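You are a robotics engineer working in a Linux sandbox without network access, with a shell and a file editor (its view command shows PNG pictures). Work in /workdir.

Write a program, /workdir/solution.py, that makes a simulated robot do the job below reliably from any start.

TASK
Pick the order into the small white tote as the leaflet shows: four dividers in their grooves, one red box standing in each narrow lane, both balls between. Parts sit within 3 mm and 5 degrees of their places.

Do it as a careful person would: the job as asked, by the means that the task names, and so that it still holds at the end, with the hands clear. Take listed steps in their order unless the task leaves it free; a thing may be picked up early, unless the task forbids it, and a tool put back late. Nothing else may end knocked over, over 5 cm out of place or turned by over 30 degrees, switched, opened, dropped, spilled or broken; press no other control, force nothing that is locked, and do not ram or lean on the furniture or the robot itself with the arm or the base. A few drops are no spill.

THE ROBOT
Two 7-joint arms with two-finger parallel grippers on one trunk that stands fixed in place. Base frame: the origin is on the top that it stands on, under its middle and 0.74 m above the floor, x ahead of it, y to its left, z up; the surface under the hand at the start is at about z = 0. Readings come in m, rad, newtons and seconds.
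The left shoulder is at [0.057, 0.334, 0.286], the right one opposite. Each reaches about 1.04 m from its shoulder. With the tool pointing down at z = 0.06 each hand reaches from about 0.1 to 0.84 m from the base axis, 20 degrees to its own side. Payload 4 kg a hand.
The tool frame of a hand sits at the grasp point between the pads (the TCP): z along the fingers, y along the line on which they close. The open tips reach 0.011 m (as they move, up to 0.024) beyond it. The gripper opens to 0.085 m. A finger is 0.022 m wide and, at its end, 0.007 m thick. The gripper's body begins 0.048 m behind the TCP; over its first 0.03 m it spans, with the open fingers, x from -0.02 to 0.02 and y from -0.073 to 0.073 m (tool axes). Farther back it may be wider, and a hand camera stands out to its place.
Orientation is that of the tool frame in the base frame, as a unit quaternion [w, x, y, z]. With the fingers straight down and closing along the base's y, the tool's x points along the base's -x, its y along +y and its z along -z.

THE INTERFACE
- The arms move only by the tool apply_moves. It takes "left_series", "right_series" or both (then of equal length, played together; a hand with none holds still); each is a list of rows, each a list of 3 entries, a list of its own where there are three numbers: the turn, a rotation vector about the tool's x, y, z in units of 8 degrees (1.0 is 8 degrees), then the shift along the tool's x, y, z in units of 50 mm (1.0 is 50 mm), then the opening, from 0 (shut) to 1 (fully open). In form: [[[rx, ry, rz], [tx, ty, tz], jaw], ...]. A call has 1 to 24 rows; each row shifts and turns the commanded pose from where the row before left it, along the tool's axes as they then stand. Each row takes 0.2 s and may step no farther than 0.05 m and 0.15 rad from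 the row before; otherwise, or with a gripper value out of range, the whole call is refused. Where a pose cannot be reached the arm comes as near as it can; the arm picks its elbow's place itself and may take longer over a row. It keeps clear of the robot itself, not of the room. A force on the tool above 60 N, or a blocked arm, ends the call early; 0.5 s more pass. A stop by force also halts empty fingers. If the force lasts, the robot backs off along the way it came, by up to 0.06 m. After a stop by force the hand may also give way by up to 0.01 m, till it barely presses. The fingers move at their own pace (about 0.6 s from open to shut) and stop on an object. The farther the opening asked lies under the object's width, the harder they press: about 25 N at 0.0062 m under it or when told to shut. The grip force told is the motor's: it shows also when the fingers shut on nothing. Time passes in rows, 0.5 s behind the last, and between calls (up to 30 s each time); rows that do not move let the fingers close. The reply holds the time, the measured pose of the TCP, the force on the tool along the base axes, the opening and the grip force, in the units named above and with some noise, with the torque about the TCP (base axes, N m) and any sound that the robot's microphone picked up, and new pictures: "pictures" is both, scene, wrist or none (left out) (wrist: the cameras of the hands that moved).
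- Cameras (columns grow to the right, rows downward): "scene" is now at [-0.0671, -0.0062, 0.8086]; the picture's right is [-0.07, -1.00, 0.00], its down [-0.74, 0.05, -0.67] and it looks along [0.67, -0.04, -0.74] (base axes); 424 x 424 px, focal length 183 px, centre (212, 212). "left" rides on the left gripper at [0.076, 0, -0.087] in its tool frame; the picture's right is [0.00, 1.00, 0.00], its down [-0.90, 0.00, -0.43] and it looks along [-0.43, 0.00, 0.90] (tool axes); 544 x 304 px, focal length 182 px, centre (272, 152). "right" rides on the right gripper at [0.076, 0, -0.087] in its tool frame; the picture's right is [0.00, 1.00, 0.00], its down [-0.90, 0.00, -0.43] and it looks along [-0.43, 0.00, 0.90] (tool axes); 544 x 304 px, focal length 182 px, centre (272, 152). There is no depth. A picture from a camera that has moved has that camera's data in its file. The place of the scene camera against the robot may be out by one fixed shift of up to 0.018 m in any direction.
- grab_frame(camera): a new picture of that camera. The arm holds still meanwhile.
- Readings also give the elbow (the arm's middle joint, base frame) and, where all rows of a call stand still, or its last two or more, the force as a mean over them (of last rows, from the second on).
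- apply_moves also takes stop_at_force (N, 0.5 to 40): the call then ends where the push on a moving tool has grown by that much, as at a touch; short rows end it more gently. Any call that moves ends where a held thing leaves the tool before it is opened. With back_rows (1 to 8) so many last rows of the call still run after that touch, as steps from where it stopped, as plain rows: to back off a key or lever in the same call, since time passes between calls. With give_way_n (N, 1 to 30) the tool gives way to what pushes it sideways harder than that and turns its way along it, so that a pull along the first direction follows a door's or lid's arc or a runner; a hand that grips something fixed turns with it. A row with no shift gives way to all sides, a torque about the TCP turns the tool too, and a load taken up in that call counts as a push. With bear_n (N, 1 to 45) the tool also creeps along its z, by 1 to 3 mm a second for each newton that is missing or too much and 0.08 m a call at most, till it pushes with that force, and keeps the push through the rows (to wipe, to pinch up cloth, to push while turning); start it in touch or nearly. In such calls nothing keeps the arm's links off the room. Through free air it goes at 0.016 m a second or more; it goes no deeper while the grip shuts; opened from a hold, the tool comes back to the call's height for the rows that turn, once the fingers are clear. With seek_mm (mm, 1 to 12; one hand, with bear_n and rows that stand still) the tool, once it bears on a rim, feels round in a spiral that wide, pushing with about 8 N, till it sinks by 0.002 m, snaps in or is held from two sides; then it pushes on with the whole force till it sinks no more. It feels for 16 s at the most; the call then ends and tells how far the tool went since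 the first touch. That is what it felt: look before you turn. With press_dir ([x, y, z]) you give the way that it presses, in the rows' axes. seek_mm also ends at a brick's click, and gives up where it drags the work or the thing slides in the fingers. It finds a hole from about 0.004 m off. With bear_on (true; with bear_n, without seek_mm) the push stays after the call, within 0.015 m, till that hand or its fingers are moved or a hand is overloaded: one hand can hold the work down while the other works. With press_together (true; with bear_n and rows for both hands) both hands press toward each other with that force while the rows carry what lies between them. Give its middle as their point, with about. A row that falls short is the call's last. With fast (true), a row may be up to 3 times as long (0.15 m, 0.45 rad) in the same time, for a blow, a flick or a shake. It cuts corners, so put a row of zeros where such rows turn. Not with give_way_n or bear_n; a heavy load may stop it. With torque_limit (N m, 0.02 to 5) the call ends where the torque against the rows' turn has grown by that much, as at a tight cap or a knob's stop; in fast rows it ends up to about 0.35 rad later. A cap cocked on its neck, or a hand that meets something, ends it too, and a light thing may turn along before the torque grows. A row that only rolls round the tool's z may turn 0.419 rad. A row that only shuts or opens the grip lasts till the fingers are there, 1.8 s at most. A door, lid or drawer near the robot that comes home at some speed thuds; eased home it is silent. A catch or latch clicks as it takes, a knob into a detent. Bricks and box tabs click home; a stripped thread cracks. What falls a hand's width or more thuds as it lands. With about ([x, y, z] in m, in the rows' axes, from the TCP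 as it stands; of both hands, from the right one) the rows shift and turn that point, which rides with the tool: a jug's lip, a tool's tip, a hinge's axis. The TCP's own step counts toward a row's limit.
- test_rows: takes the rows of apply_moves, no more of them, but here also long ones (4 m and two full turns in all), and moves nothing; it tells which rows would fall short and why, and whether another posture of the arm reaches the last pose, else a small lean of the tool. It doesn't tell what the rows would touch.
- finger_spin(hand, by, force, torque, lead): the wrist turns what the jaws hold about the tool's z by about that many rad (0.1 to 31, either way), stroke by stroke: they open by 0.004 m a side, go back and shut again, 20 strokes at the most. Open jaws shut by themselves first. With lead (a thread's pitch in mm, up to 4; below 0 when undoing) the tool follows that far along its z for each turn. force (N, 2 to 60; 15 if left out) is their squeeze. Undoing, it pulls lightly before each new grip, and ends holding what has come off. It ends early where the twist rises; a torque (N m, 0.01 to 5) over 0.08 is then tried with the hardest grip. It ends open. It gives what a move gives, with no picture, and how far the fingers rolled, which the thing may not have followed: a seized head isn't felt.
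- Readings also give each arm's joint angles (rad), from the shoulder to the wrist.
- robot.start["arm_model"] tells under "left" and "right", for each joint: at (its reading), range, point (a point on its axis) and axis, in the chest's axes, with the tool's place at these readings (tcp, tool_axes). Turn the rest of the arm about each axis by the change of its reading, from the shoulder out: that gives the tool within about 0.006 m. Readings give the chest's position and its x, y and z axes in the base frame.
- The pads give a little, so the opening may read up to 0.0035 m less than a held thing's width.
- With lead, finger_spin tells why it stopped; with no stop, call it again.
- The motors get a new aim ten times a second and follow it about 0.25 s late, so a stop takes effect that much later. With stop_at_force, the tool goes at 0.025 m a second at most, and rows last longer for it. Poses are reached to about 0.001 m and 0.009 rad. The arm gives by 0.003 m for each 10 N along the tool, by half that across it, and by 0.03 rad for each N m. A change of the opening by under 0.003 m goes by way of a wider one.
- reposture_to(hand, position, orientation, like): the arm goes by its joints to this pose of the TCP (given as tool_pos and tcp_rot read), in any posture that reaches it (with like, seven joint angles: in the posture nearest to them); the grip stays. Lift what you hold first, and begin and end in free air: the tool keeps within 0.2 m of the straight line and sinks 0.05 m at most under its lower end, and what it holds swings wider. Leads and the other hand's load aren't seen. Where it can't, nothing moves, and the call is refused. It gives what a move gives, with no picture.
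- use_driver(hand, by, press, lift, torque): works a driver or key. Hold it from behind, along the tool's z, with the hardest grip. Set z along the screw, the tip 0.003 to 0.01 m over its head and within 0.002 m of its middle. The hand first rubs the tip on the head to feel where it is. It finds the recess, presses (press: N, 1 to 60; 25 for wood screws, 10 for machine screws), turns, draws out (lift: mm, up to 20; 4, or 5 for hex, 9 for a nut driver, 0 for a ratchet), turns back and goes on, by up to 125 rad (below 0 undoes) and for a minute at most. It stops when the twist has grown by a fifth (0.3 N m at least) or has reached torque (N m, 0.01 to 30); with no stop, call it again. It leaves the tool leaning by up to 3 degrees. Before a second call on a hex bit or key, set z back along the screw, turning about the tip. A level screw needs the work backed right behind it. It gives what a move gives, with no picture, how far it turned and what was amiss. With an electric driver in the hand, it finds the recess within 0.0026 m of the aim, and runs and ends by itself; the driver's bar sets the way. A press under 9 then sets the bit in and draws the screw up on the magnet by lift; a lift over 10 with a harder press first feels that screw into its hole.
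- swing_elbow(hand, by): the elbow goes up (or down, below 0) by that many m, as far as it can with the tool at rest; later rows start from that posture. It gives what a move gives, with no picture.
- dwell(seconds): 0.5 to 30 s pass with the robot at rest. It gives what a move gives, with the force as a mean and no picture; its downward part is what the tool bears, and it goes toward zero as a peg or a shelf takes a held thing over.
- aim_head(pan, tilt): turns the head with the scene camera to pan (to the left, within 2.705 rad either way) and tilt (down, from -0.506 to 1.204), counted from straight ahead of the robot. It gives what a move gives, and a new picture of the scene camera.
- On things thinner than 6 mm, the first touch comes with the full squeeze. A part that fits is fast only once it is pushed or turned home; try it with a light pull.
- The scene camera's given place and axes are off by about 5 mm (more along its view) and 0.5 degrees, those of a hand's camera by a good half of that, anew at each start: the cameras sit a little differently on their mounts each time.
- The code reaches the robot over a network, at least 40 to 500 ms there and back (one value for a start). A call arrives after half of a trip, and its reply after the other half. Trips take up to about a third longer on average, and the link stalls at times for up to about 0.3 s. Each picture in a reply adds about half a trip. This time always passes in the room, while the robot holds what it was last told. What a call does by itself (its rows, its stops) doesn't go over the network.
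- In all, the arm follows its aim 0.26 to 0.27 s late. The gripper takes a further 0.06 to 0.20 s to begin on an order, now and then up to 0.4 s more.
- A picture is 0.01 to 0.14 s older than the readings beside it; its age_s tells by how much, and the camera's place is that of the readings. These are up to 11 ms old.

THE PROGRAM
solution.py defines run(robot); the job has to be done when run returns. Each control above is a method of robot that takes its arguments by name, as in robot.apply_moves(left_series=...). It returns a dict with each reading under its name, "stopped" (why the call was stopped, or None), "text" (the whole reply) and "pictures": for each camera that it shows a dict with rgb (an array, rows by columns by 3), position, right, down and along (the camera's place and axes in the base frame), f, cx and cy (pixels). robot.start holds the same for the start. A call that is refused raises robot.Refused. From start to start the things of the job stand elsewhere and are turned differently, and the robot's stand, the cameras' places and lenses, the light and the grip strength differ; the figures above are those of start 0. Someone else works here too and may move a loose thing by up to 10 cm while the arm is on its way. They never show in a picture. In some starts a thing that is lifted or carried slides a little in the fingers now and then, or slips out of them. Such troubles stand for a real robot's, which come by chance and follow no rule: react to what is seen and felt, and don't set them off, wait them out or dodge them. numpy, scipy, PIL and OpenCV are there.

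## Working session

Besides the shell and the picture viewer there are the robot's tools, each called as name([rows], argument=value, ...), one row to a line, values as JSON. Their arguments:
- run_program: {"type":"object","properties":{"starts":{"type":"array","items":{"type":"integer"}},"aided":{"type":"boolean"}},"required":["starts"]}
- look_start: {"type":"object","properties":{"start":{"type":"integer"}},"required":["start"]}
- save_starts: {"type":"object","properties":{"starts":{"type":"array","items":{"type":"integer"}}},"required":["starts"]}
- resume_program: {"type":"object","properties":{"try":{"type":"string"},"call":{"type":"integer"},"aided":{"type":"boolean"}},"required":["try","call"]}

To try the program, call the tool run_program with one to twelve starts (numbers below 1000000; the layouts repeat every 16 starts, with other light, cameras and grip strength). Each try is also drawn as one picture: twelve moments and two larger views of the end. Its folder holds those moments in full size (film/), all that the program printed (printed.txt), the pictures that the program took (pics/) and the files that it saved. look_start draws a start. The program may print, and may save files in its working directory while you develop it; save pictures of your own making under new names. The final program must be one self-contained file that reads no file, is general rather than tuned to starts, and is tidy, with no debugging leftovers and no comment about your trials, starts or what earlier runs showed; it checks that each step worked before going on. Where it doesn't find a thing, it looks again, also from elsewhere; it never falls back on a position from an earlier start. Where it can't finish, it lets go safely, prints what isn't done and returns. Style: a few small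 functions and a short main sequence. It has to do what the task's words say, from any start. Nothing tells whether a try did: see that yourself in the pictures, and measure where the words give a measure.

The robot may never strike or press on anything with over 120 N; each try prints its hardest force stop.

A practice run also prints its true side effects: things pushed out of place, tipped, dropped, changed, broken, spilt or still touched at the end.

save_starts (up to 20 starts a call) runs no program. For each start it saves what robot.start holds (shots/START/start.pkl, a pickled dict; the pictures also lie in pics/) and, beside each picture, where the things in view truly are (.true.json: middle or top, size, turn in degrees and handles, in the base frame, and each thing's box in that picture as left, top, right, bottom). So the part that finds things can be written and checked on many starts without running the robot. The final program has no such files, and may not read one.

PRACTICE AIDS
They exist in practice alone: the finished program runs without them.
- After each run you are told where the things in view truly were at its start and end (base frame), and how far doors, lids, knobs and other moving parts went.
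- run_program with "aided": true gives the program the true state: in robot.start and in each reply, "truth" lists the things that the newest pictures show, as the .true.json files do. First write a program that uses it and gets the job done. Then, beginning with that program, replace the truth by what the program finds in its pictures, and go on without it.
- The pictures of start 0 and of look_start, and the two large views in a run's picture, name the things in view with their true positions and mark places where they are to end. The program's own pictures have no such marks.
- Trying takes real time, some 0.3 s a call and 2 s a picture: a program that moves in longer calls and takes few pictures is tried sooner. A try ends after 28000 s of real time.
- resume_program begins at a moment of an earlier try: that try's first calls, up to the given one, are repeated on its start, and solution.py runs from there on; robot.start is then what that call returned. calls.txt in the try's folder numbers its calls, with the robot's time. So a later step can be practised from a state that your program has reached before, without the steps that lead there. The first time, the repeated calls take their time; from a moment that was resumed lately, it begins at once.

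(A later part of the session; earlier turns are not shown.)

```bash
cd /workdir/dev; cat p3_job.py; cat wrap.py; cat inject0.py
```

```text
# ---------------------------------------------------------------- keeping track of the station

# Where to look for parts, in the tote's axes: beside it first, and then all round.
LOOKOUTS = [(0.03, 0.27), (0.03, -0.27), (0.14, 0.0), (0.03, 0.47), (0.03, -0.47), (0.16, 0.27), (0.16, -0.27),
            (-0.08, 0.25), (-0.08, -0.25), (-0.1, 0.0)]
SURE = {"divider": 0.6, "red box": 0.25, "football": 0.17, "pink ball": 0.4}


def stands(pose):
    return np.allclose(pose.axes[:, 2], Z)


class Station:
    """The hands, and what their cameras have shown."""

    def __init__(self, robot):
        self.robot = robot
        self.hands = [Hand(robot, "left"), Hand(robot, "right")]
        self.tote, self.packed, self.racks = None, {}, []
        self.standing = {DIVIDER.name: [], BOX.name: []}

    @property
    def heading(self):
        return heading_of(self.tote.axes)

    def in_tote(self, point):
        return bool(np.all(np.abs(self.tote.local(point)[:2]) < TOTE.size[:2] / 2))

    def blocks(self):
        parts = [(kind, self.tote.nudged(place)) for place, kind in self.packed.items() if not is_ball(kind)]
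        parts += [(kind, pose) for kind in (DIVIDER, BOX) for pose in self.standing[kind.name]]
        return tote_blocks(self.tote) + [Block(pose, kind.size, kind.colour) for kind, pose in parts]

    def other(self, hand):
        return self.hands[hand is self.hands[0]]

    def ready(self, hand):
        self.other(hand).park()
        if not hand.calibrated:
            self.calibrate(hand)
        return hand

    def hand_for(self, *points):
        """The hand that reaches these points best; the other one gets out of its way."""
        return self.ready(min(self.hands, key=lambda hand: max(np.linalg.norm((p - hand.shoulder)[:2]) for p in points)))

    def find_tote(self):
        for pan in (None, 0.0, 0.6, -0.6):
            reply = self.robot.start if pan is None else self.robot.aim_head(pan=pan, tilt=0.9)
            view = View(reply["pictures"]["scene"])
            score, tote = spot([view], TOTE, 0.45 * X, span=0.55, cell=0.004, depth=0.006, count=1)[0]
            if score > 0.7:
                self.tote = tote if tote.axes[:, 0] @ tote.position > 0 else tote.nudged(rotation=np.pi * Z)
                return
            for hand in self.hands:
                hand.park()
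        raise Failed("the tote is not to be seen")

    def calibrate(self, hand):
        """Finds how the hand's camera sits, and where the tote is, from several looks at the rim."""
        hand.set_jaws(Hand.FULL)
        hand.park()
        views = [hand.look_at(self.tote.at([0, hand.sign * 0.08, RIM_Z]), 0.3, pointing_down(self.heading))]
        self.relocate_tote(views[0])
        for y, distance, twist in ((0, 0.24, 50), (0, 0.24, -90), (-0.06, 0.2, 0)):
            axes = pointing_down(self.heading + hand.sign * twist * DEG)
            views.append(hand.look_at(self.tote.at([0, hand.sign * y, RIM_Z]), distance, axes))
        self.tote, seen = fit(views, TOTE, self.tote, mount=hand.mount)
        if seen < 0.35:
            raise Failed("the tote's rim cannot be made out")
        hand.calibrated = True

    def relocate_tote(self, view):
        score, tote = spot([view], TOTE, self.tote.position, span=0.27, cell=0.003, depth=0.005, count=1)[0]
        if score < 0.35:
            raise Failed("the tote is not where it was seen")
        tote = tote if tote.axes[:, 0] @ self.tote.axes[:, 0] > 0 else tote.nudged(rotation=np.pi * Z)
        self.tote = fit([view], TOTE, tote)[0]

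    def track_tote(self, view):
        tote, seen = fit([view], TOTE, self.tote)
        if seen > 0.2:
            self.tote = tote
        else:
            self.relocate_tote(view)

    def look_round(self, hand, point, distance, offsets):
        hand.set_jaws(Hand.FULL)
        axes = hand.easy(pointing_down(self.heading))
        return [hand.look_at(point + self.tote.axes @ [x, y, 0], distance, axes) for x, y in offsets]

    def survey(self, kind, lookout):
        """Notes the parts of this kind that stand round the lookout, nearest to the tote first, and their rack."""
        middle = self.tote.at([*lookout, FLOOR_Z + kind.size[2] / 2])
        views = self.look_round(self.hand_for(middle), middle, 0.33, [(0, -0.07), (0, 0.07)])
        poses = [pose for score, pose in spot(views, kind, middle, span=0.24)
                 if score > (0.78 if kind is DIVIDER else 0.62) and not self.in_tote(pose.position)]
        self.standing[kind.name] = sorted(poses, key=lambda pose: np.linalg.norm(pose.position - self.tote.position))
        if not any(done is kind for done in self.packed.values()) and len(poses) > 1:
            size = np.array([0.08, 0.03, 0.018] if kind is DIVIDER else [0.09, 0.034, 0.024])
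            self.racks += [Block(Pose(np.r_[pose.position[:2], size[2] / 2], pose.axes), size) for pose in poses]

    def inspect(self, hand, kind, guess):
        """A standing part's exact pose from close by, or None if it is not there."""
        axes = hand.easy(guess.axes @ DOWN)
        view = hand.look_at(guess.at(kind.size[2] / 2 * Z) + 0.027 * axes[:, 0], 0.2, axes)
        if self.in_tote(guess.position):
            self.track_tote(view)
        pose, seen = fit([view], kind, guess)
        return pose if seen > 0.45 else None

    def seek(self, kind, ground, room):
        """A part that lies anyhow on this ground: sought from afar and then made sure of from close by."""
        hand = self.hand_for(ground.position)
        views = self.look_round(hand, ground.at(0.04 * Z), 0.29, [(-0.03, -0.1), (0.08, 0), (-0.03, 0.1)])
        pose, score = search(views, kind, ground, room, self.blocks())
        if score > SURE[kind.name] / 2:
            middle = np.r_[pose.position[:2], max(pose.position[2], 0.04)]
            views = self.look_round(hand, middle, 0.21, [(-0.02, 0.07), (0.05, 0), (-0.02, -0.07)])
            ground = Pose(np.r_[middle[:2], 0], ground.axes)
            pose, score = search(views, kind, ground, (0.035, 0.035, room[2]), self.blocks())
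        if score < SURE[kind.name]:
            return None
        if kind is BOX and pose.axes[2, 2] < 0:
            pose = pose.nudged(rotation=np.pi * X)
        if not is_ball(kind) and pose.axes[2, 2] > np.cos(6 * DEG):
            return self.inspect(hand, kind, upright(pose.position, heading_of(pose.axes))) or pose
        return pose

    def find(self, kind, place):
        """The next part of this kind outside the tote. Those that stand come before those that have fallen."""
        for lookout in [] if is_ball(kind) else [None] + LOOKOUTS[:2]:
            if lookout:
                self.survey(kind, lookout)
            while self.standing[kind.name]:
                guess = self.standing[kind.name].pop(0)
                pose = self.inspect(self.hand_for(guess.position, self.tote.at(place)), kind, guess)
                if pose:
                    return pose
        for lookout in self.lately + LOOKOUTS:
            pose = self.seek(kind, self.tote.nudged([*lookout, 0]), (0.14, 0.15, 0.03))
            if pose:
                return pose
        raise Failed(f"no {kind.name} is to be found")

    def find_in_tote(self, kind, place):
        """The part at or near its place, or else anywhere in the tote where none is known to be."""
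        hand = self.hand_for(self.tote.at(place))
        if is_ball(kind):
            views = self.look_round(hand, self.tote.at([place[0] / 2, 0, RIM_Z]), 0.17, [(0.02, -0.01), (-0.02, 0.01)])
            self.track_tote(views[-1])
            pose, score = search(views, kind, self.tote.nudged(FLOOR_Z * Z), (0.04, 0.01, 0), self.blocks())
            pose = pose if score > SURE[kind.name] else None
        else:
            pose = self.inspect(hand, kind, self.tote.nudged(place))
        return pose or self.seek(kind, self.tote, (0.08, 0.12, 0.095))


# ---------------------------------------------------------------- packing

class Packer(Station):
    BENCH = 0.17
    lately = []

    def choose(self, hand, choices):
        """One of the least awkward grasps that are within reach and clear of what is known, or None."""
        random = np.random.default_rng()
        choices = sorted(choices, key=lambda choice: choice[0] - np.cos(0) + choice[1].tips.axes[2, 2] * 2 + 0.05 * random.random())
        for _, grasp in choices:
            table = Block(upright(grasp.part.position * [1, 1, 0], 0), np.array([0.3, 0.3, 0]))
            wrist = hand.stretch(*grasp.tips)
            if (grasp.tips.axes[2, 2] < -np.cos(56 * DEG) and np.linalg.norm(wrist) < hand.ARM - 0.01
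                    and self.tote.local(hand.shoulder + wrist)[0] > -0.17
                    and is_clear(grasp, top_points(self.blocks() + self.racks + [table]))):
                return grasp
        return None

    def put(self, hand, kind, held, place):
        """Carries the held part to its place in the tote, and lets go once it is down."""
        def tool_at(lift, aside=(0, 0)):
            return self.tote.at(np.add(place, [*aside, lift])) - axes @ held.position * [1, 1, 1]

        held = Pose(held.position * [1, 0, 1], held.axes)
        axes, clear = pointing_down(self.heading), 0.09 if kind is DIVIDER else 0.112
        hand.rise(tool_at(clear)[2], step=0.02)
        axes = hand.easy(axes)
        hand.move(tool_at(clear), axes)
        for aside in ((0, 0), (0, 0), (0, 0.0015), (0, -0.0015), (0.002, 0), (-0.002, 0)):
            self.track_tote(hand.look())
            axes = hand.easy(pointing_down(self.heading))
            hand.settle(tool_at(clear - 0.005, aside), axes)
            if self.lower(hand, kind, lambda lift: tool_at(lift, aside)):
                hand.set_jaws(kind.size[1] + 0.004)
                hand.rise(tool_at(clear)[2], step=0.02)
                return
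            hand.rise(tool_at(clear)[2], step=0.02)
        self.set_down(hand, kind, held)
        raise Failed(f"the {kind.name} does not go in")

    def lower(self, hand, kind, tool_at):
        """Lowers the held part by feel, and tells whether it got down."""
        if is_ball(kind):
            lift = 0.069 + tip_reach(kind.size[1]) - tool_at(0)[2]
            return hand.settle(tool_at(lift), step=0.01, stop_at_force=4)
        if hand.settle(tool_at(0.072 if kind is DIVIDER else 0.012), step=0.005, stop_at_force=4):
            hand.move(tool_at(-0.012), step=0.005, stop_at_force=4)
        return hand.pose.position[2] < tool_at(0.025)[2]

    def set_down(self, hand, kind, held):
        """Stands the held part on the free table beyond the tote, and tells where."""
        middle = self.tote.at([self.BENCH, 0, kind.size[2] / 2])
        turns = [self.tote.axes @ turn(k * np.pi * Z) @ held.axes.T for k in (0, 1)]
        axes = hand.easy(pointing_down(self.heading)) if is_ball(kind) else min(
            turns, key=lambda a: np.linalg.norm(hand.stretch(middle, a)) + 0.05 * (hand.easy(a) is not a))
        position = middle - axes @ held.position
        hand.go_over(position + 0.04 * Z, axes, height=0.24)
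        hand.move(position - 0.025 * Z, step=0.005, stop_at_force=3)
        middle = hand.pose.at(held.position * [1, 0, 1])
        hand.set_jaws(kind.size[1] + 0.03)
        hand.back_off(0.06)
        return upright([*middle[:2], kind.size[2] / 2], self.heading)

    def hand_over(self, giver, held):
        """The other hand takes the divider by its top edge: that hand, and the divider's pose in it."""
        taker, lean = self.other(giver), 40 * DEG
        upward = np.array([0, taker.sign * np.sin(lean), np.cos(lean)])
        inward = np.array([0, taker.sign * np.cos(lean), -np.sin(lean)])
        across = np.sign(held.axes[1, 2]) * upward
        axes = np.c_[np.cross(across, inward), across, inward]
        giver.rise(0.2, step=0.02)
        giver.move(self.tote.at([0.13, 0, 0.2]) * [1, 0.3, 1] - axes @ held.position, axes)
        pose = giver.pose.carrying(held)
        taker.set_jaws(Hand.FULL)
        pose = self.inspect(taker, DIVIDER, pose) or pose
        along = -0.01 * np.sign(pose.local(giver.pose.position)[0])
        taken = taker.take(pinch(DIVIDER, Pose(pose.position - 0.001 * inward, pose.axes), 0.028, along))
        if taken is None:
            taker.park()
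            giver.go_over(self.tote.at([self.BENCH, 0, 0.03]), giver.easy(pointing_down(self.heading + np.pi / 2)), 0.2)
        giver.set_jaws(Hand.FULL)
        giver.back_off(0.08)
        giver.park()
        return taker, taken

    def drag_clear(self, hand, pose):
        """Slides a lying divider to where there is room for the fingers."""
        x, y, z = self.tote.local(pose.at(0.042 * np.sign(pose.axes[:, 0] @ self.tote.axes[:, 0]) * X))
        if self.in_tote(pose.position):
            x, y, z = self.tote.local(pose.position)
            path = [(x, y), (x, y - np.sign(y) * 0.03)]
        elif abs(y) < 0.2:
            side = np.sign(y)
            path = [(x, side * max(abs(y), 0.148)), (max(x, 0.03), side * 0.157), (0.056, side * 0.149), (0.19, side * 0.149)]
        else:
            path = [(x, y), (x + 0.03, y + np.sign(y) * 0.03)]
        hand.drag([self.tote.at([*point, z]) for point in path], self.heading + np.pi / 2, force=4)
        self.lately = [path[-1]]

    def roll(self, hand, pose, place):
        """Rolls a ball along its lane under the fingertips, which go twice as far as it does."""
        way = self.tote.at(place) - pose.position
        strokes = int(np.linalg.norm(way) / 0.014) + 1
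        for stroke in range(strokes):
            top = pose.position + BALL_RADIUS * Z + way * (stroke - 0.5) / strokes
            hand.drag([top, top + 2 * way / strokes], self.heading, force=2)

    def fetch_fallen(self, hand, kind, pose):
        """Gets a fallen part in hand, ready to go in: hand and pose in it. Else it makes that easier next time."""
        grasp = self.choose(hand, [*pinches(kind, pose), *(spans(pose) if kind is DIVIDER else [])])
        if grasp is None and kind is BOX:
            raise Failed("a fallen red box cannot be reached")
        if grasp is None:
            return hand, self.drag_clear(hand, pose)
        if grasp.width > kind.size[1]:
            self.ready(self.other(hand))
        held = self.ready(hand).take(grasp)
        if held is None:
            return hand, None
        hand.back_off(0.03)
        if kind is BOX:
            self.standing[kind.name].insert(0, self.set_down(hand, kind, held))
            return hand, None
        return self.hand_over(hand, held) if grasp.width > kind.size[1] else (hand, held)

    def advance(self, kind, pose, place):
        """Does the next thing that brings the part toward its place. True if it may be there now."""
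        hand = self.hand_for(pose.position, self.tote.at(place))
        self.lately = [tuple(self.tote.local(pose.position)[:2])] if not is_ball(kind) else []
        try:
            if is_ball(kind) and self.in_tote(pose.position) and pose.position[2] < 0.04 and abs(self.tote.local(pose.position)[1]) < 0.02:
                self.roll(hand, pose, place)
                return True
            if is_ball(kind):
                grasp = self.choose(hand, ball_grasps(pose, self.heading))
                if grasp is None:
                    raise Failed(f"the {kind.name} cannot be reached")
                held = hand.take(grasp)
            elif stands(pose):
                grasp = pinch(kind, pose, GRIP_DEPTH[kind.name])
                held = hand.take(grasp._replace(opening=kind.size[1] + 0.006) if self.in_tote(pose.position) else grasp)
            else:
                hand, held = self.fetch_fallen(hand, kind, pose)
            if held:
                self.put(hand, kind, held, place)
            return bool(held) or self.in_tote(pose.position)
        except Slipped:
            for hand in self.hands:
                hand.rise(0.2)
            if not is_ball(kind):
                self.standing[kind.name] = []
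            return True

    def sits(self, kind, pose, place):
        off = pose.seen_from(self.tote.nudged(place))
        square = is_ball(kind) or (stands(pose) and abs(off.axes[1, 0]) < np.sin(3 * DEG))
        return square and np.linalg.norm(off.position[:2]) < 0.0022 and abs(off.position[2]) < 0.006

    def pack(self, kind, x, y, there=False):
        """Works on one part until it is seen to sit at its place. there tells that it should do so already."""
        place = (x, y, FLOOR_Z + kind.size[2] / 2)
        self.packed.pop(place, None)
        for _ in range(8):
            pose = there and self.find_in_tote(kind, place)
            if pose and self.sits(kind, pose, place):
                self.packed[place] = kind
                return
            there = self.advance(kind, pose or self.find(kind, place), place)
        raise Failed(f"the {kind.name} does not come to sit at its place")


ORDER = ([(DIVIDER, 0, y) for y in (0.07, -0.07, 0.035, -0.035)]
         + [(BOX, 0, y) for y in (0.0875, 0.0525, -0.0525, -0.0875)]
         + [(FOOTBALL, 0.029, 0), (PINK_BALL, -0.029, 0)])


def run(robot):
    packer = Packer(robot)
    try:
        packer.find_tote()
        for part in ORDER:
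            packer.pack(*part)
        for part in ORDER[4:]:
            packer.pack(*part, there=True)
    except Failed as failure:
        print("Not done:", failure)
    for hand in packer.hands:
        hand.park()


# ======== development logging only ========
import pickle as _pk, functools as _ft, traceback as _tb, time as _tm
np.set_printoptions(suppress=True, precision=1, linewidth=200)
_log = open("log.txt", "w"); _S = {"truth": {}, "t": 0, "pics": [], "elbow": 1, "force": 0, "ev": [], "calls": 0}
def _say(*a, out=False):
    print("%6.1f" % _S["t"], *a, file=_log, flush=True)
    if out: print("%6.1f" % _S["t"], *a)
class _Spy:
    def __init__(s, r): s.r = r; s.start = r.start; s.Refused = r.Refused; s.note(r.start, "start")
    def note(s, rep, name):
        _S["t"] = rep.get("time_s", _S["t"]); _S["calls"] += name != "start"
        if rep.get("truth") is not None: _S["truth"] = rep["truth"]
        for side in ("left", "right"):
            if side + "_elbow" in rep: _S["elbow"] = min(_S["elbow"], rep[side + "_elbow"][2])
        if "left_tool_pos" in rep: _S["state"] = {k: v for k, v in rep.items() if k not in ("pictures", "truth", "text")}
        extra = [l for l in (rep.get("text") or "").split("\n") if l and not l.startswith(("left_", "right_", "time_s", "chest", "head", "left joints", "right joints"))]
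        if name != "grab_frame" and name != "start" and extra:
            e = " | ".join(extra); _say("   TEXT", e[:260] if "as much as was asked" not in e else "touch")
            for k in ("left the tool", "out of reach", "blocked", "itself", "60 N"):
                if k in e: _S["ev"].append(k.split()[-1])
        if name in ("grab_frame", "aim_head"):
            for cam, p in rep["pictures"].items():
                _S["pics"].append({"cam": cam, "pic": p, "truth": rep.get("truth"), "t": _S["t"], "state": _S.get("state")})
            _say("   pic", len(_S["pics"]) - 1, cam)
    def __getattr__(s, name):
        def call(**k):
            rep = getattr(s.r, name)(**k)
            if name != "test_rows": s.note(rep, name)
            return rep
        return call
def _near(kind, pose):
    key = {"pink ball": "toy ball"}.get(kind.name, kind.name)
    c = [t for t in _S["truth"] if key in t["name"]]
    if not c: return ""
    t = min(c, key=lambda t: np.linalg.norm((pose.position - t["centre"])[:2]))
    return "err %s yaw %.1f tilt %s" % ((pose.position - t["centre"] + (0.038 * Z if kind is TOTE else 0)) * 1000, (heading_of(pose.axes) / DEG - t["yaw"] + 45) % 90 - 45, t["tilt"])
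def _loc(p): return _S["packer"].tote.local(p) * 1000 if _S["packer"].tote else p * 1000
_fit, _spot, _move, _search = fit, spot, Hand.move, search
def fit(views, kind, pose, **k):
    r = _fit(views, kind, pose, **k)
    _say("fit", kind.name, r[0].position * 1000, "%.2f" % (heading_of(r[0].axes) / DEG), "seen %.2f" % r[1], "moved", (r[0].position - pose.position) * 1000, _near(kind, r[0]), *([k["mount"] * 1000] if k.get("mount") is not None else []))
    return r
def spot(views, kind, middle, **k):
    t0 = _tm.process_time(); r = _spot(views, kind, middle, **k)
    _say("spot", kind.name, "%.1fs" % (_tm.process_time() - t0), [(round(s, 2), *np.round(p.position[:2] * 1000).astype(int).tolist(), round(heading_of(p.axes) / DEG)) for s, p in r])
    return r
def search(views, kind, ground, room, known):
    t0 = _tm.process_time(); p, s = _search(views, kind, ground, room, known)
    _S["pics"][-1]["search"] = (len(views), kind.name, tuple(ground), room, [(tuple(b[0]), b[1], b[2] and b[2].__name__) for b in known], tuple(p), s)
    _say("search", kind.name, "%.2f" % s, "at", _loc(p.position), "up", (_S["packer"].tote.axes.T @ p.axes[:, 2]).round(2).tolist() if not is_ball(kind) else "", _near(kind, p), "room", room, "%.0fs" % (_tm.process_time() - t0))
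    return p, s
def _lmove(s, position, axes=None, **k):
    try: return _move(s, position, axes, **k)
    finally:
        st = _S["state"]; _say("  ", "#%d" % _S["calls"], s.side[0], _loc(np.array(position)), "err", (s.pose.position - position) * 1000, "w %.1f" % (s.width * 1000), "j7 %.2f" % s.roll, "F", np.array(st[s.side + "_force"]), k.get("stop_at_force") or "", "bear" * ("bear_n" in k))
Hand.move = _lmove
def _trace(cls, name, show=None):
    f = getattr(cls, name)
    def g(s, *a, **k):
        _say(">", name, "#%d" % _S["calls"], *[x.name if isinstance(x, Kind) else x.side if isinstance(x, Hand) else x for x in a if isinstance(x, (Kind, Hand, float))])
        if show: _S["ev"].append(show)
        try: r = f(s, *a, **k)
        except Slipped:
            if name in ("put", "hand_over", "set_down"): _S["ev"].append("SLIP(%s)" % name); _say("SLIP")
            raise
        if name == "take" and r is None: _S["ev"].append("miss")
        if name == "sits" and not r: _S["ev"].append("off%s" % np.round(a[1].seen_from(s.tote.nudged(a[2])).position * 1000).astype(int).tolist())
        if name == "choose": _say("   grasp", r and (_loc(r.tips.position), (s.tote.axes.T @ r.tips.axes[:, 2]).round(2).tolist(), round(r.opening, 3), r.width, "part at", r.part.local(r.tips.position) * 1000))
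        if name == "pack": _S["ev"].append(a[0].name[0].upper())
        return r
    setattr(cls, name, g)
for _n, _w in (("pack", None), ("put", None), ("sits", None), ("choose", None), ("set_down", "bench"), ("hand_over", "over"), ("drag_clear", "drag"), ("roll", "roll"), ("fetch_fallen", "fallen")): _trace(Packer, _n, _w)
_trace(Hand, "take")
def _state(tag):
    tr = _S["truth"]; T = [t for t in tr if "tote" in t["name"]]
    if not T or _S.get("packer") is None or _S["packer"].tote is None: return
    tote = upright(np.array(T[0]["centre"]) * [1, 1, 0], _S["packer"].heading); o = []
    for t in tr:
        if "tote" in t["name"] or "leaf" in t["name"]: continue
        q = tote.local(t["centre"]); kind = [k for k in (DIVIDER, BOX, FOOTBALL) if k.name in t["name"]] or [PINK_BALL]
        e = min((q - [x, y, FLOOR_Z + k.size[2] / 2] for k, x, y in ORDER if k is kind[0]), key=np.linalg.norm) * 1000
        o.append(kind[0].name[0] + ("%.0f" % np.linalg.norm(e) if np.linalg.norm(e) < 2.4 else str(np.round(e).astype(int).tolist())))
    _say(tag, *o, out=True)
_init = Packer.__init__
def _linit(s, robot): _S["packer"] = s; _init(s, robot)
Packer.__init__ = _linit
_run = run
def run(robot):
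    try: _run(_Spy(robot))
    except Exception: print(_tb.format_exc()[-700:])
    _say("EV", *_S["ev"], "elbow %.2f" % _S["elbow"], out=True)
    try:
        p = _S["packer"]; h = p.hand_for(p.tote.position)
        h.look_at(p.tote.position, 0.4, h.easy(pointing_down(p.heading))); _state("END"); h.park()
    except Exception: print(_tb.format_exc()[-300:])
    _pk.dump(_S["pics"], open("pics.pkl", "wb"))


# ======== development only: let parts go on purpose to see how they land ========
_D = {"f": None}
_rows = Hand.rows
def _drop_rows(s, position, axes, step):
    rows = _rows(s, position, axes, step)
    if _D["f"] is not None and s.held_width and np.linalg.norm((position - s.pose.position)[:2]) > 0.08:
        lo, hi = _D["f"]; tote = _S["packer"].tote; y0, y1 = tote.local(s.pose.position)[1], tote.local(position)[1]
        y = np.sign(y0) * _D["rng"].uniform(max(lo, np.sign(y0) * y1), min(hi, abs(y0)))
        k = int(np.clip((y - y0) / (y1 - y0) * len(rows) - 0.3, 0, len(rows) - 1))
        for r in rows[k:]: r[2] = (s.held_width + 0.008) / 0.085
        _D["f"] = None; _D["dropped"] = True; _D["y"] = y
    return rows
Hand.rows = _drop_rows
_mv = Hand.move
def _drop_move(s, *a, **k):
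    r = _mv(s, *a, **k)
    if _D.pop("dropped", False): s.held_width = None; raise Slipped
    return r
Hand.move = _drop_move
def run(robot):
    p = Packer(robot); p.find_tote()
    rng = _D["rng"] = np.random.default_rng(int(sum(robot.start["left_joint angles"]) * 1e4) % 9973)
    def drop(kind, x, y, zone):
        _D["f"] = zone
        try: p.pack(kind, x, y)
        except Failed as e:
            if not getattr(p, "lost", None): print(e); return
            kind, h, at = p.lost; p.lost = None
            ax = h.easy(p.tote.heading); c = np.array([0, _D["y"], 0])
            for d in ([0, -.12, .04], [0, 0, .04], [0, .12, .04], [.1, 0, .04], [-.06, 0, .04]): h.look_at(p.tote.at(c + d), 0.28, ax)
            key = {"pink ball": "toy ball"}.get(kind.name, kind.name); o = []
            for t in _S["truth"]:
                q = p.tote.local(t["centre"]) * 1000
                if key in t["name"]: o.append("%d %d %d y%d t%d" % (*q, t["yaw"] - p.tote.heading / DEG, t["tilt"]))
            _say("DROP", kind.name, "at %d:" % (_D["y"] * 1000), "; ".join(o), out=True)
    full = int(robot.start["right_tool_pos"][0] * 1e4) % 2
    grooves, lanes = (-0.07, -0.035, 0.035, 0.07), (0.0875, 0.0525, -0.0525, -0.0875)
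    try:
        if full:
            for y in grooves: p.pack(DIVIDER, 0, y)
            k = rng.integers(4)
            for y in lanes[:k]: p.pack(BOX, 0, y)
            drop(BOX, 0, lanes[k], (-1, 0.15))
            drop(FOOTBALL, 0.029, 0, (-1, 0.14)); drop(PINK_BALL, -0.029, 0, (0.1, 1))
        else:
            k = rng.integers(3)
            for y in grooves[:k]: p.pack(DIVIDER, 0, y)
            drop(DIVIDER, 0, grooves[k], (-1, 0.13)); drop(DIVIDER, 0, 0.07, (0.13, 1))
            drop(BOX, 0, 0.0875, (0.13, 1)); drop(BOX, 0, 0.0875, (0.15, 1))
    except Failed as e: print(e)
```

```bash
cd /workdir/runs/016_start6; ls; grep -n "^ *[0-9.]* >" log.txt | tail -30; echo; tail -n 120 log.txt | cut -c1-200
```

```text
calls.txt
film
film.png
log.txt
pics
pics.pkl
printed.txt
solution.py
2:   0.0 > pack #0 divider 0.07
28:  55.4 > take #29
37:  68.0 > put #37 left divider
73: 131.5 > take #74
82: 144.2 > put #82 left divider
101: 165.3 > sits #97 divider
102: 165.3 > pack #97 divider -0.07
106: 169.4 > take #100
116: 182.2 > put #109 left divider
152: 244.0 > take #146
163: 258.1 > put #156 left divider
181: 279.1 > sits #170 divider
182: 279.1 > pack #170 divider 0.035
186: 284.2 > take #173
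194: 294.5 > put #180 left divider
213: 316.2 > sits #195 divider
214: 316.2 > pack #195 divider -0.035
218: 320.9 > take #198
229: 334.6 > put #208 left divider
245: 353.8 > sits #220 divider
246: 353.8 > take #220
256: 366.7 > put #229 left divider
329: 437.3 > set_down #289 left divider

 331.0    #205 l [-39.2 340.8  59.9] err [-0.1  0.8  1. ] w 23.1 j7 1.01 F [ 0.2 -0.5  0.3] 4 
 332.1    #206 l [-39.2 340.8  59.9] err [ 0.6 -0.2  0.9] w 23.1 j7 1.01 F [-0.5  0.   0.1] 4 
 333.1    #207 l [-39.2 340.8  59.9] err [-1.1  0.5 -0.4] w 23.1 j7 1.01 F [-0.1 -0.7 -1.3] 4 
 334.6    #208 l [-40.4 340.4  59.5] err [0.7 0.6 0.4] w 3.2 j7 1.01 F [0.9 1.7 0.2]  
 334.6 > put #208 left divider
 336.5    #209 l [-40.3 341.3 149.9] err [-2.   1.6 -1.1] w 3.2 j7 1.02 F [ 0.1  0.4 -1.1]  
 339.4    #210 l [ -1.1 -35.  149.9] err [ 0.  -1.7 -1.2] w 3.2 j7 0.31 F [0.1 0.6 0.8]  
 339.4    pic 36 left
 339.4 fit tote [407.6 228.4   0. ] -45.42 seen 0.85 moved [ 0.3 -0.   0. ] err [ 0.6 -0.6  0. ] yaw -0.4 tilt 0
 341.1    #212 l [ -1.1 -35.  144.9] err [ 1.  -0.7  0.1] w 3.2 j7 0.32 F [-0.8 -0.5  0.1]  
 342.2    #213 l [ -1.1 -35.  144.9] err [-0.4 -0.3  0.4] w 3.2 j7 0.32 F [ 0.5 -0.9 -0.3]  
 343.6    #214 l [ -1.1 -35.  131.9] err [-0.5 -0.1  0.1] w 3.2 j7 0.31 F [-0.3 -0.5  1.1] 4 
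 347.9    TEXT touch
 347.9    #215 l [ -1.1 -35.   47.9] err [ 1.  -0.9 11.6] w 3.2 j7 0.25 F [-0.2  0.1  0.8] 4 
 349.4    #216 l [  0.3 -34.9  59.5] err [-0.1 -0.1  0. ] w 6.4 j7 0.25 F [-0.3 -0.2  1. ]  
 351.3    #217 l [  0.3 -35.1 149.9] err [-0.6  0.2 -0.3] w 6.4 j7 0.32 F [-0.3  0.8 -0.8]  
 352.4    #218 l [-19. -35. 180.] err [ 0.9 -0.9  0.8] w 6.4 j7 0.37 F [-1.2 -0.8  0.6]  
 353.8    pic 37 left
 353.8 fit tote [408.8 228.5   0. ] -45.10 seen 0.89 moved [1.2 0.1 0. ] err [ 0.8 -0.5  0. ] yaw -0.1 tilt 0
 353.8 fit divider [381.6 205.2  36. ] -45.23 seen 0.85 moved [-1.1  1.3  0. ] err [-2.4  2.2 -0. ] yaw -0.2 tilt 0
 353.8 > sits #220 divider
 353.8 > take #220
 356.1    #221 l [-18.9 -35.9 180.4] err [0. 0. 0.] w 8.9 j7 0.37 F [ 0.6  0.6 -0.5]  
 357.2    #222 l [ -2.7 -35.8 150. ] err [1.1 0.  1.4] w 8.9 j7 0.32 F [ 0.5 -0.1  0.2]  
 358.4    #223 l [ -2.7 -35.8 104.9] err [-0.3 -0.6 -1.8] w 8.9 j7 0.28 F [ 0.2  0.  -0.2]  
 359.5    #224 l [ -2.7 -35.8 104.9] err [-0.7  0.4 -0.5] w 8.9 j7 0.28 F [ 0.6 -0.2 -0.8]  
 362.2    #225 l [ -2.7 -35.8  59.9] err [ 0.3  0.6 -0.9] w 8.9 j7 0.25 F [-0.4  0.   0.1] 4 
 363.3    #226 l [ -2.7 -35.8  59.9] err [-0.1 -0.7  0.3] w 8.9 j7 0.25 F [-0.1  0.   0.5] 4 
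 364.4    #227 l [ -2.7 -35.8  59.9] err [0.2 0.7 0.2] w 8.9 j7 0.25 F [ 0.2 -0.3  0.1] 4 
 365.4    #228 l [ -2.7 -35.8  59.9] err [ 0.8  0.  -0.8] w 8.9 j7 0.25 F [ 0.1  0.3 -0.1] 4 
 366.7    #229 l [ -2.2 -35.2  59.1] err [-0.1 -0.1  0.5] w 3.3 j7 0.25 F [ 0.1 -0.9  1.1]  
 366.7 > put #229 left divider
 368.6    #230 l [ -2.2 -35.3 149.6] err [-1.4  0.2  0.1] w 3.3 j7 0.32 F [0.6 0.1 0.1]  
 369.6    #231 l [  0.5 -35.  149.6] err [ 0.4 -0.4 -0.2] w 3.3 j7 0.31 F [ 0.  -0.3 -0.1]  
 369.6    pic 38 left
 369.6 fit tote [408.9 228.2   0. ] -45.09 seen 0.83 moved [ 0.1 -0.3  0. ] err [ 0.9 -0.8  0. ] yaw -0.1 tilt 0
 371.4    #233 l [  0.5 -35.  144.6] err [-0.3 -0.6 -0.3] w 3.3 j7 0.31 F [-0.4 -0.3  0.8]  
 372.5    #234 l [  0.5 -35.  144.6] err [0.1 0.8 0.4] w 3.3 j7 0.31 F [ 0.3 -0.7  0. ]  
 373.5    #235 l [  0.5 -35.  144.6] err [0.1 0.9 0.4] w 3.3 j7 0.31 F [ 0.3  0.3 -0.6]  
 374.6    #236 l [  0.5 -35.  144.6] err [-0.4 -0.6  0.4] w 3.3 j7 0.31 F [0.2 0.1 0.3]  
 376.1    #237 l [  0.5 -35.  131.6] err [ 0.7 -0.3 -0.7] w 3.3 j7 0.30 F [-1.  -0.2 -0.5] 4 
 377.1    #238 l [  0.5 -35.  131.6] err [ 0.7 -0.4 -0.3] w 3.3 j7 0.30 F [1.1 0.  0.5] 4 
 378.2    #239 l [  0.5 -35.  131.6] err [-0.3  0.2 -0.6] w 3.3 j7 0.30 F [0.  0.4 0. ] 4 
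 379.6    TEXT touch
 379.6    #240 l [  0.5 -35.   47.6] err [-1.1  0.9 80.5] w 3.3 j7 0.30 F [-0.2 -1.1 -0.4] 4 
 380.9    #241 l [ -0.9 -35.2 149.6] err [-1.6 -0.3  1.8] w 3.3 j7 0.31 F [-0.3 -0.3 -0.4]  
 380.9    pic 39 left
 380.9 fit tote [409.  228.2   0. ] -45.07 seen 0.86 moved [ 0.1 -0.1  0. ] err [ 1.  -0.8  0. ] yaw -0.1 tilt 0
 382.6    #243 l [  0.5 -35.  144.6] err [0.  0.5 1. ] w 3.3 j7 0.31 F [-0.4 -0.1 -1.8]  
 383.7    #244 l [  0.5 -35.  144.6] err [ 0.5 -0.4  0. ] w 3.3 j7 0.31 F [ 0.6 -0.3  0.4]  
 385.2    #245 l [  0.5 -35.  131.6] err [ 0.4  0.5 -0.8] w 3.3 j7 0.30 F [ 0.1  0.6 -0.4] 4 
 386.2    #246 l [  0.5 -35.  131.6] err [ 0.4  0.5 -0.7] w 3.3 j7 0.30 F [ 0.9 -0.2  0.3] 4 
 387.3    #247 l [  0.5 -35.  131.6] err [-0.4 -0.7 -0.9] w 3.3 j7 0.30 F [-0.5 -0.4 -0.4] 4 
 388.4    #248 l [  0.5 -35.  131.6] err [ 0.9 -0.3  0.1] w 3.3 j7 0.30 F [-0.2  0.4  0.1] 4 
 389.9    TEXT touch
 389.9    #249 l [  0.5 -35.   47.6] err [-0.1  0.  78.7] w 3.3 j7 0.29 F [ 0.4 -1.  -0.4] 4 
 391.1    #250 l [  0.4 -35.  149.6] err [-1.5 -1.2  0.6] w 3.3 j7 0.31 F [ 0.5  0.1 -0.8]  
 391.1    pic 40 left
 391.1 fit tote [409.3 228.4   0. ] -45.04 seen 0.84 moved [0.3 0.2 0. ] err [ 1.3 -0.6  0. ] yaw -0.0 tilt 0
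 392.9    #252 l [  0.5 -33.5 144.6] err [ 0.7  1.1 -0.5] w 3.3 j7 0.31 F [-0.3  0.  -0.5]  
 394.0    #253 l [  0.5 -33.5 144.6] err [-0.3  0.3  0.9] w 3.3 j7 0.31 F [-0.5 -0.1  0.8]  
 395.1    #254 l [  0.5 -33.5 144.6] err [ 1.1 -0.1 -0.3] w 3.3 j7 0.31 F [-0.2  0.5 -1.3]  
 396.1    #255 l [  0.5 -33.5 144.6] err [ 0.2 -0.7 -0.4] w 3.3 j7 0.30 F [ 0.3 -0.3  0.3]  
 397.6    #256 l [  0.5 -33.5 131.6] err [1.  0.2 0.3] w 3.3 j7 0.30 F [ 0.4  0.1 -0.2] 4 
 398.7    #257 l [  0.5 -33.5 131.6] err [-0.7  0.4  0.2] w 3.3 j7 0.30 F [-0.7 -0.1  0.4] 4 
 399.7    #258 l [  0.5 -33.5 131.6] err [ 0.1 -0.6 -1. ] w 3.3 j7 0.29 F [ 0.4 -0.7 -0.3] 4 
 400.8    #259 l [  0.5 -33.5 131.6] err [-0.3  0.2  1.4] w 3.3 j7 0.30 F [ 0.   0.2 -0.5] 4 
 402.5    TEXT touch
 402.5    #260 l [  0.5 -33.5  47.6] err [-0.8  1.1 74.8] w 3.3 j7 0.29 F [-1.  -0.7 -1. ] 4 
 403.8    #261 l [ -0.8 -33.3 149.6] err [ 2.1 -1.5  0.3] w 3.3 j7 0.31 F [-0.5 -0.3 -0.2]  
 403.8    pic 41 left
 403.8 fit tote [409.1 228.3   0. ] -45.11 seen 0.82 moved [-0.2 -0.   0. ] err [ 1.1 -0.7  0. ] yaw -0.1 tilt 0
 405.5    #263 l [  0.5 -36.5 144.6] err [-0.9  0.3  0.4] w 3.3 j7 0.30 F [ 0.6  0.7 -0.3]  
 406.6    #264 l [  0.5 -36.5 144.6] err [ 0.6 -0.1 -0.4] w 3.3 j7 0.30 F [0.2 0.4 0. ]  
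 407.7    #265 l [  0.5 -36.5 144.6] err [-0.7  0.4 -0.5] w 3.3 j7 0.30 F [ 0.3 -0.9 -0.4]  
 408.7    #266 l [  0.5 -36.5 144.6] err [ 0.4 -0.1  0.5] w 3.3 j7 0.30 F [ 0.7 -0.2 -0.9]  
 410.2    #267 l [  0.5 -36.5 131.6] err [-0.9 -0.6 -0.5] w 3.3 j7 0.28 F [-0.5  0.9 -0.3] 4 
 411.3    #268 l [  0.5 -36.5 131.6] err [ 0.2 -0.3  1.1] w 3.3 j7 0.29 F [ 0.  -0.3  0.3] 4 
 412.3    #269 l [  0.5 -36.5 131.6] err [-0.6  0.8 -0.4] w 3.3 j7 0.29 F [-0.3  0.1 -0.4] 4 
 413.4    #270 l [  0.5 -36.5 131.6] err [ 0.5 -0.4  0.8] w 3.3 j7 0.29 F [ 0.3  0.  -0.2] 4 
 415.2    TEXT touch
 415.2    #271 l [  0.5 -36.5  47.6] err [ 0.8  0.6 72. ] w 3.3 j7 0.28 F [ 0.2  0.1 -0.9] 4 
 416.4    #272 l [  0.7 -35.5 149.6] err [-0.5 -0.1 -1.3] w 3.3 j7 0.30 F [ 0.5  0.5 -0.1]  
 416.4    pic 42 left
 416.4 fit tote [409.  228.4   0. ] -45.08 seen 0.83 moved [-0.1  0.1  0. ] err [ 1.  -0.6  0. ] yaw -0.1 tilt 0
 418.1    #274 l [  2.5 -35.  144.6] err [-0.   0.  -0.5] w 3.3 j7 0.30 F [ 0.6 -0.7 -0.2]  
 419.6    #275 l [  2.5 -35.  131.6] err [ 0.1 -1.   1.6] w 3.3 j7 0.29 F [ 0.5  0.6 -0.6] 4 
 420.6    #276 l [  2.5 -35.  131.6] err [-0.4  0.   0.3] w 3.3 j7 0.29 F [ 0.6 -0.9  0. ] 4 
 422.6    TEXT touch
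 422.6    #277 l [  2.5 -35.   47.6] err [-0.3  0.6 67.5] w 3.3 j7 0.28 F [ 0.2 -0.6  0. ] 4 
 423.9    #278 l [  1.9 -34.8 149.6] err [1.  1.2 1.2] w 3.3 j7 0.31 F [-0.1  0.9  0.2]  
 423.9    pic 43 left
 423.9 fit tote [409.1 228.1   0. ] -45.02 seen 0.82 moved [ 0.1 -0.3  0. ] err [ 1.1 -0.9  0. ] yaw -0.0 tilt 0
 425.7    #280 l [ -1.5 -35.  144.6] err [-0.1 -0.8 -0.8] w 3.3 j7 0.30 F [-0.8 -0.6  0.6]  
 426.7    #281 l [ -1.5 -35.  144.6] err [-0.5 -0.   0.5] w 3.3 j7 0.30 F [-0.4 -0.1 -0.1]  
 427.8    #282 l [ -1.5 -35.  144.6] err [ 1.1 -0.3 -1. ] w 3.3 j7 0.30 F [-0.1 -0.3  0.4]  
 428.9    #283 l [ -1.5 -35.  144.6] err [-0.5 -0.1  0.4] w 3.3 j7 0.30 F [-0.7  0.4 -0.5]  
 430.3    #284 l [ -1.5 -35.  131.6] err [0.9 1.7 0.5] w 3.3 j7 0.30 F [ 0.2 -0.1  0.7] 4 
 431.4    #285 l [ -1.5 -35.  131.6] err [-0.7 -0.3 -0.4] w 3.3 j7 0.29 F [-0.4  0.8  0. ] 4 
 432.5    #286 l [ -1.5 -35.  131.6] err [-0.7 -0.3 -0.4] w 3.3 j7 0.29 F [-0.7  0.4 -0.4] 4 
 433.5    #287 l [ -1.5 -35.  131.6] err [ 0.9 -0.6  0.6] w 3.3 j7 0.29 F [ 0.9  0.2 -0.7] 4 
 435.8    TEXT touch
 435.8    #288 l [ -1.5 -35.   47.6] err [-0.5  0.7 57.9] w 3.3 j7 0.27 F [ 0.4  0.2 -0.2] 4 
 437.3    #289 l [ -2.3 -34.9 149.6] err [-0.5 -3.1  1.5] w 3.3 j7 0.30 F [ 0.3 -0.3 -0.9]  
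 437.3 > set_down #289 left divider
 438.8    #290 l [ -0.5 -37.4 235. ] err [-0.3  0.4 -1.4] w 3.3 j7 0.35 F [ 0.8  1.  -0.5]  
 440.8    #291 l [170.5  -0.  240. ] err [2.3 3.2 3. ] w 3.3 j7 0.26 F [ 0.9 -0.1 -0.7]  
 442.5    #292 l [170.5  -0.   94.6] err [-1.3 -2.9 -1.2] w 3.3 j7 0.20 F [-0.7  0.2  0.1]  
 443.6    #293 l [170.5  -0.   94.6] err [ 0.2  0.4 -0.1] w 3.3 j7 0.21 F [0.1 0.2 0.4]  
 445.6    TEXT touch
 445.6    #294 l [170.5  -0.   29.6] err [ 0.2  1.8 43.3] w 3.3 j7 0.21 F [-0.5 -0.4 -0.8] 3 
 446.9    #295 l [169.4   1.4  72.9] err [ 0.3 -0.3  0.4] w 32.5 j7 0.21 F [-0.8 -0.4  0.8]  
 448.6    #296 l [169.7   1.4 133.3] err [-0.5 -1.3 -0.9] w 32.5 j7 0.22 F [ 0. -1. -1.]  
 450.6    #297 l [170.3   0.1 310. ] err [-0.5  4.  -0.8] w 32.5 j7 0.27 F [-0.5 -0.3  0.9]  
 453.3    #298 l [-128.1  185.7  350. ] err [-0.7 -5.4  0.6] w 32.5 j7 0.31 F [-0.7  0.5 -0.3]  
 453.3 EV tool SLIP(put) D tool SLIP(put) D D off[-3, -1, 0] bench elbow 0.55
 455.7    #299 l [-16.   0. 313.] err [ 2.1 -0.2 -3.1] w 32.5 j7 0.50 F [ 0.6 -0.3  0.2]  
 457.0    pic 44 left
 457.0 END d1 d1 d1 d[170, 7, -34] r[-1, -286, 0] r[-1, -231, 0] r[-1, -176, 0] r[-1, -120, 0] f[90, 219, -1] p[148, 310, -1]
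 460.0    #302 l [-128.1  185.7  350. ] err [0.4 2.6 1. ] w 32.5 j7 0.33 F [-0.4  0.5  0.1]  
```

```bash
cd /workdir/runs/016_start37; n=$(grep -n "SLIP" log.txt | head -1 | cut -d: -f1); sed -n "$((n-14)),$((n+62))p" log.txt | cut -c1-170
```

```text
 328.8    #197 l [-25.2 398.4 350. ] err [-2.5  1.5  3.3] w 85.1 j7 0.21 F [0.6 0.6 0.1]  
 331.3    #198 r [ -20.6 -265.4  208. ] err [0.4 0.1 1.1] w 23.8 j7 -0.32 F [0.6 0.2 0.1]  
 332.6    pic 29 right
 332.6 fit red box [ 475.6 -212.5   50. ] -179.83 seen 1.00 moved [-0.4  1.6  0. ] err [ 0.6 -0.5 -0. ] yaw 0.2 tilt 90
 332.6 > take #200
 334.8    #201 r [ -20.4 -265.3  209.6] err [0. 0. 0.] w 39.6 j7 -0.32 F [ 1.5 -0.4 -0.6]  
 336.1    #202 r [  -2.  -264.1  150. ] err [-0.2  1.3 -0.1] w 39.6 j7 -0.33 F [ 0.5  0.5 -0.1]  
 337.2    #203 r [  -2.  -264.1  144.8] err [ 0.  -0.4  0.2] w 39.6 j7 -0.32 F [-0.5 -0.2  0.2]  
 339.9    #204 r [  -2.  -264.1   99.8] err [ 0.5 -2.  -0.3] w 39.6 j7 -0.33 F [0.5 0.6 0.4] 4 
 341.1    #205 r [  -2.  -264.1   99.8] err [-0.5  0.5  0. ] w 39.6 j7 -0.34 F [ 0.  -0.4  0.1] 4 
 342.6    #206 r [  -2.5 -263.6   99.8] err [0.1 0.1 0.4] w 19.6 j7 -0.33 F [-0.2  0.2  0.1]  
 342.6 > put #206 right red box
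 344.9    TEXT stopped in row 6 (right hand): the held thing left the tool; the commanded pose is now the measured one
 344.9    #207 r [  -2.4 -263.5  212.2] err [-0.9  0.5 -8.1] w 7.5 j7 -0.31 F [0.8 0.7 0.1]  
 344.9 SLIP
 346.4    #208 r [  -3.3 -263.   310. ] err [-0.3 -0.8 -0.2] w 7.5 j7 -0.30 F [-0.1  0.2 -0.5]  
 348.8    #209 r [ -28.5 -501.5  350. ] err [-0.9 -0.6 -0.7] w 7.5 j7 0.32 F [-0.5  0.7  0. ]  
 352.5    #210 l [-19.   52.5 208. ] err [ 1.8  2.9 -0.8] w 85.1 j7 -0.76 F [ 0.2 -0.1 -0.1]  
 353.9    pic 30 left
 353.9 fit tote [476.7  51.7   0. ] 0.12 seen 0.89 moved [0. 0. 0.] err [0.7 0.7 0. ] yaw 0.1 tilt 0
 353.9 fit red box [478. 109.  50.] -0.80 seen 0.49 moved [1.5 4.8 0. ] err [  2. -29.  -0.] yaw -1.8 tilt 90
 353.9 > sits #212 red box
 353.9 > take #212
 356.9    #213 l [-17.5  55.3 207.2] err [ 0.  -0.9 -0.6] w 25.7 j7 -0.76 F [ 0.2  0.  -0.8]  
 358.1    #214 l [  1.4  57.3 150. ] err [ 0.8 -1.4  2. ] w 25.7 j7 -0.75 F [-0.8 -0.1  1. ]  
 359.2    #215 l [  1.4  57.3 144.8] err [-0.8  0.9  0.2] w 25.7 j7 -0.76 F [-0.5  0.   0. ]  
 360.3    #216 l [  1.4  57.3 144.8] err [ 0.6 -0.5 -0.3] w 25.7 j7 -0.76 F [ 0.5 -0.1 -0.3]  
 362.6    TEXT touch
 362.6    #217 l [ 1.4 57.3 99.8] err [-0.4  0.4 18.4] w 25.7 j7 -0.78 F [ 0.5 -0.9  0.4] 4 
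 363.8    #218 l [  1.1  57.7 118.5] err [ 0.2 -0.  -0.3] w 25.7 j7 -0.78 F [ 0.6  0.  -0.2]  
 365.2    #219 l [  1.2  57.7 163.2] err [-0.7 -1.4 -0.9] w 25.7 j7 -0.74 F [0.  0.  0.9]  
 366.5    #220 l [-19.   52.5 208. ] err [-1.3 -0.2  0.8] w 25.7 j7 -0.75 F [-0.3 -0.4  0. ]  
 367.9    pic 31 left
 367.9 fit tote [476.8  51.6   0. ] 0.16 seen 0.81 moved [ 0.2 -0.1  0. ] err [0.8 0.6 0. ] yaw 0.2 tilt 0
 367.9 fit red box [476.5 108.2  50. ] -0.75 seen 0.50 moved [-0.  4.  0.] err [  0.5 -29.8  -0. ] yaw -1.8 tilt 90
 367.9 > sits #222 red box
 367.9 > take #222
 369.7    #223 l [-20.1  52.7 208.3] err [0.  0.  0.1] w 25.7 j7 -0.75 F [-0.3 -0.6  0.4]  
 371.1    #224 l [ -0.2  56.6 150. ] err [ 2.  -0.   0.4] w 25.7 j7 -0.74 F [0.5 0.2 0.7]  
 372.2    #225 l [ -0.2  56.6 144.8] err [-0.6  0.1  0.8] w 25.7 j7 -0.74 F [-1.1  0.  -0.7]  
 373.3    #226 l [ -0.2  56.6 144.8] err [-0.8  0.6  0.2] w 25.7 j7 -0.74 F [0.2 0.5 0. ]  
 374.4    #227 l [ -0.2  56.6 144.8] err [ 0.3 -0.6  0.2] w 25.7 j7 -0.75 F [ 0.4 -0.1  0.7]  
 376.8    TEXT touch
 376.8    #228 l [-0.2 56.6 99.8] err [-0.  -0.2 13.1] w 25.7 j7 -0.78 F [-0.2  0.   2.3] 4 
 377.9    #229 l [ -0.2  56.4 113.2] err [ 1.  -0.  -0.2] w 25.7 j7 -0.78 F [ 0.  -0.8  0.6]  
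 379.4    #230 l [  0.6  56.4 158. ] err [-0.6  0.6  0.2] w 25.7 j7 -0.74 F [0.5 0.2 0.4]  
 380.7    #231 l [-19.   52.5 208. ] err [-0.  -1.7  1.1] w 25.7 j7 -0.75 F [-0.5 -0.3 -0.7]  
 382.0    pic 32 left
 382.0 fit tote [476.5  51.8   0. ] 0.18 seen 0.80 moved [-0.3  0.2  0. ] err [0.5 0.8 0. ] yaw 0.2 tilt 0
 382.0 fit red box [477.6 107.5  50. ] -0.41 seen 0.43 moved [0.9 3.4 0. ] err [  1.6 -30.5  -0. ] yaw -1.4 tilt 90
 384.4    #234 l [-18.4  50.9 208.8] err [-0.1  0.   0. ] w 85.2 j7 -0.75 F [-0.4  0.7  0.1]  
 386.3    #235 l [ -62.5 -100.   243. ] err [ 0.   1.1 -1.5] w 85.2 j7 -1.04 F [-0.3  0.3  0.5]  
 387.6    pic 33 left
 390.0    #238 l [ 47.5   0.  243. ] err [-0.2  2.3 -1.3] w 85.2 j7 -0.74 F [ 0.6 -0.1 -0.7]  
 391.4    pic 34 left
 393.7    #241 l [-62.5 100.  243. ] err [-0.6 -1.8  0.5] w 85.2 j7 -0.66 F [-0.2  0.7  0.8]  
 395.0    pic 35 left
 395.0 search red box -0.02 at [ 1.8 87.  52.5] up [0.01, -0.0, 1.0] err [2.  0.7 2.5] yaw -1.0 tilt 90 room (0.08, 0.12, 0.095) 7s
 403.4    #244 l [-62.6  97.5 243.4] err [-0.1  0.   0. ] w 85.2 j7 -0.66 F [ 0.1 -0.1 -0.4]  
 405.3    #245 l [  3.5 200.  293. ] err [0.6 1.5 1. ] w 85.2 j7 -0.33 F [-0.1 -0.1 -0.5]  
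 406.7    pic 36 left
 408.9    #248 l [  3.5 340.  293. ] err [-1.5  1.8 -0.3] w 85.2 j7 0.02 F [-0.5  0.6 -0.2]  
 410.2    pic 37 left
 410.2 spot red box 2.0s [(0.72, 477, 137, 2), (0.27, 545, 149, 179), (0.25, 407, 137, 179), (0.23, 350, 160, 22), (0.19, 285, 133, 22), (0.19, 452, 182, 63)]
 413.9    #251 l [  2.1 341.5 310. ] err [ 1.2 -1.5  0.2] w 85.2 j7 0.02 F [ 0.1 -0.3 -1.4]  
 415.4    #252 l [-25.3 398.3 350. ] err [-0.4  0.   0.1] w 85.2 j7 0.20 F [ 0.4 -0.1 -0.8]  
 417.1    #253 r [ -29.  -502.3  349.3] err [ 0.   0.1 -0.1] w 85.3 j7 0.32 F [-0.1  0.7 -0.6]  
 419.7    #254 r [   3.5 -340.   293. ] err [-0.9 -2.8  0.4] w 85.3 j7 -0.11 F [-0.1  0.2 -0.4]  
 421.1    pic 38 right
 423.3    #257 r [   3.5 -200.   293. ] err [-1.6  3.   1.4] w 85.3 j7 -0.46 F [-0.8  1.   0.7]  
 424.8    pic 39 right
 424.8 spot red box 1.4s [(0.87, 477, -215, 0), (0.79, 476, -325, 179), (0.74, 476, -266, 2), (0.35, 408, -268, 179), (0.34, 407, -212, 177), (0.32, 407, -323, 179)]
 428.9    #260 r [ -19.  -266.8  208. ] err [ 1.8  2.5 -0.2] w 85.3 j7 -0.33 F [ 0.5 -0.1 -0.1]  
 430.2    pic 40 right
 430.2 fit red box [ 477.1 -213.2   50. ] 0.91 seen 0.96 moved [-0.3  1.9  0. ] err [ 0.1 -0.2 -0. ] yaw -0.1 tilt 90
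 430.2 > take #262
 432.2    #263 r [ -17.2 -264.3  207.8] err [ 0.   0.  -0.1] w 39.6 j7 -0.33 F [ 0.3 -0.5  0.4]  
```

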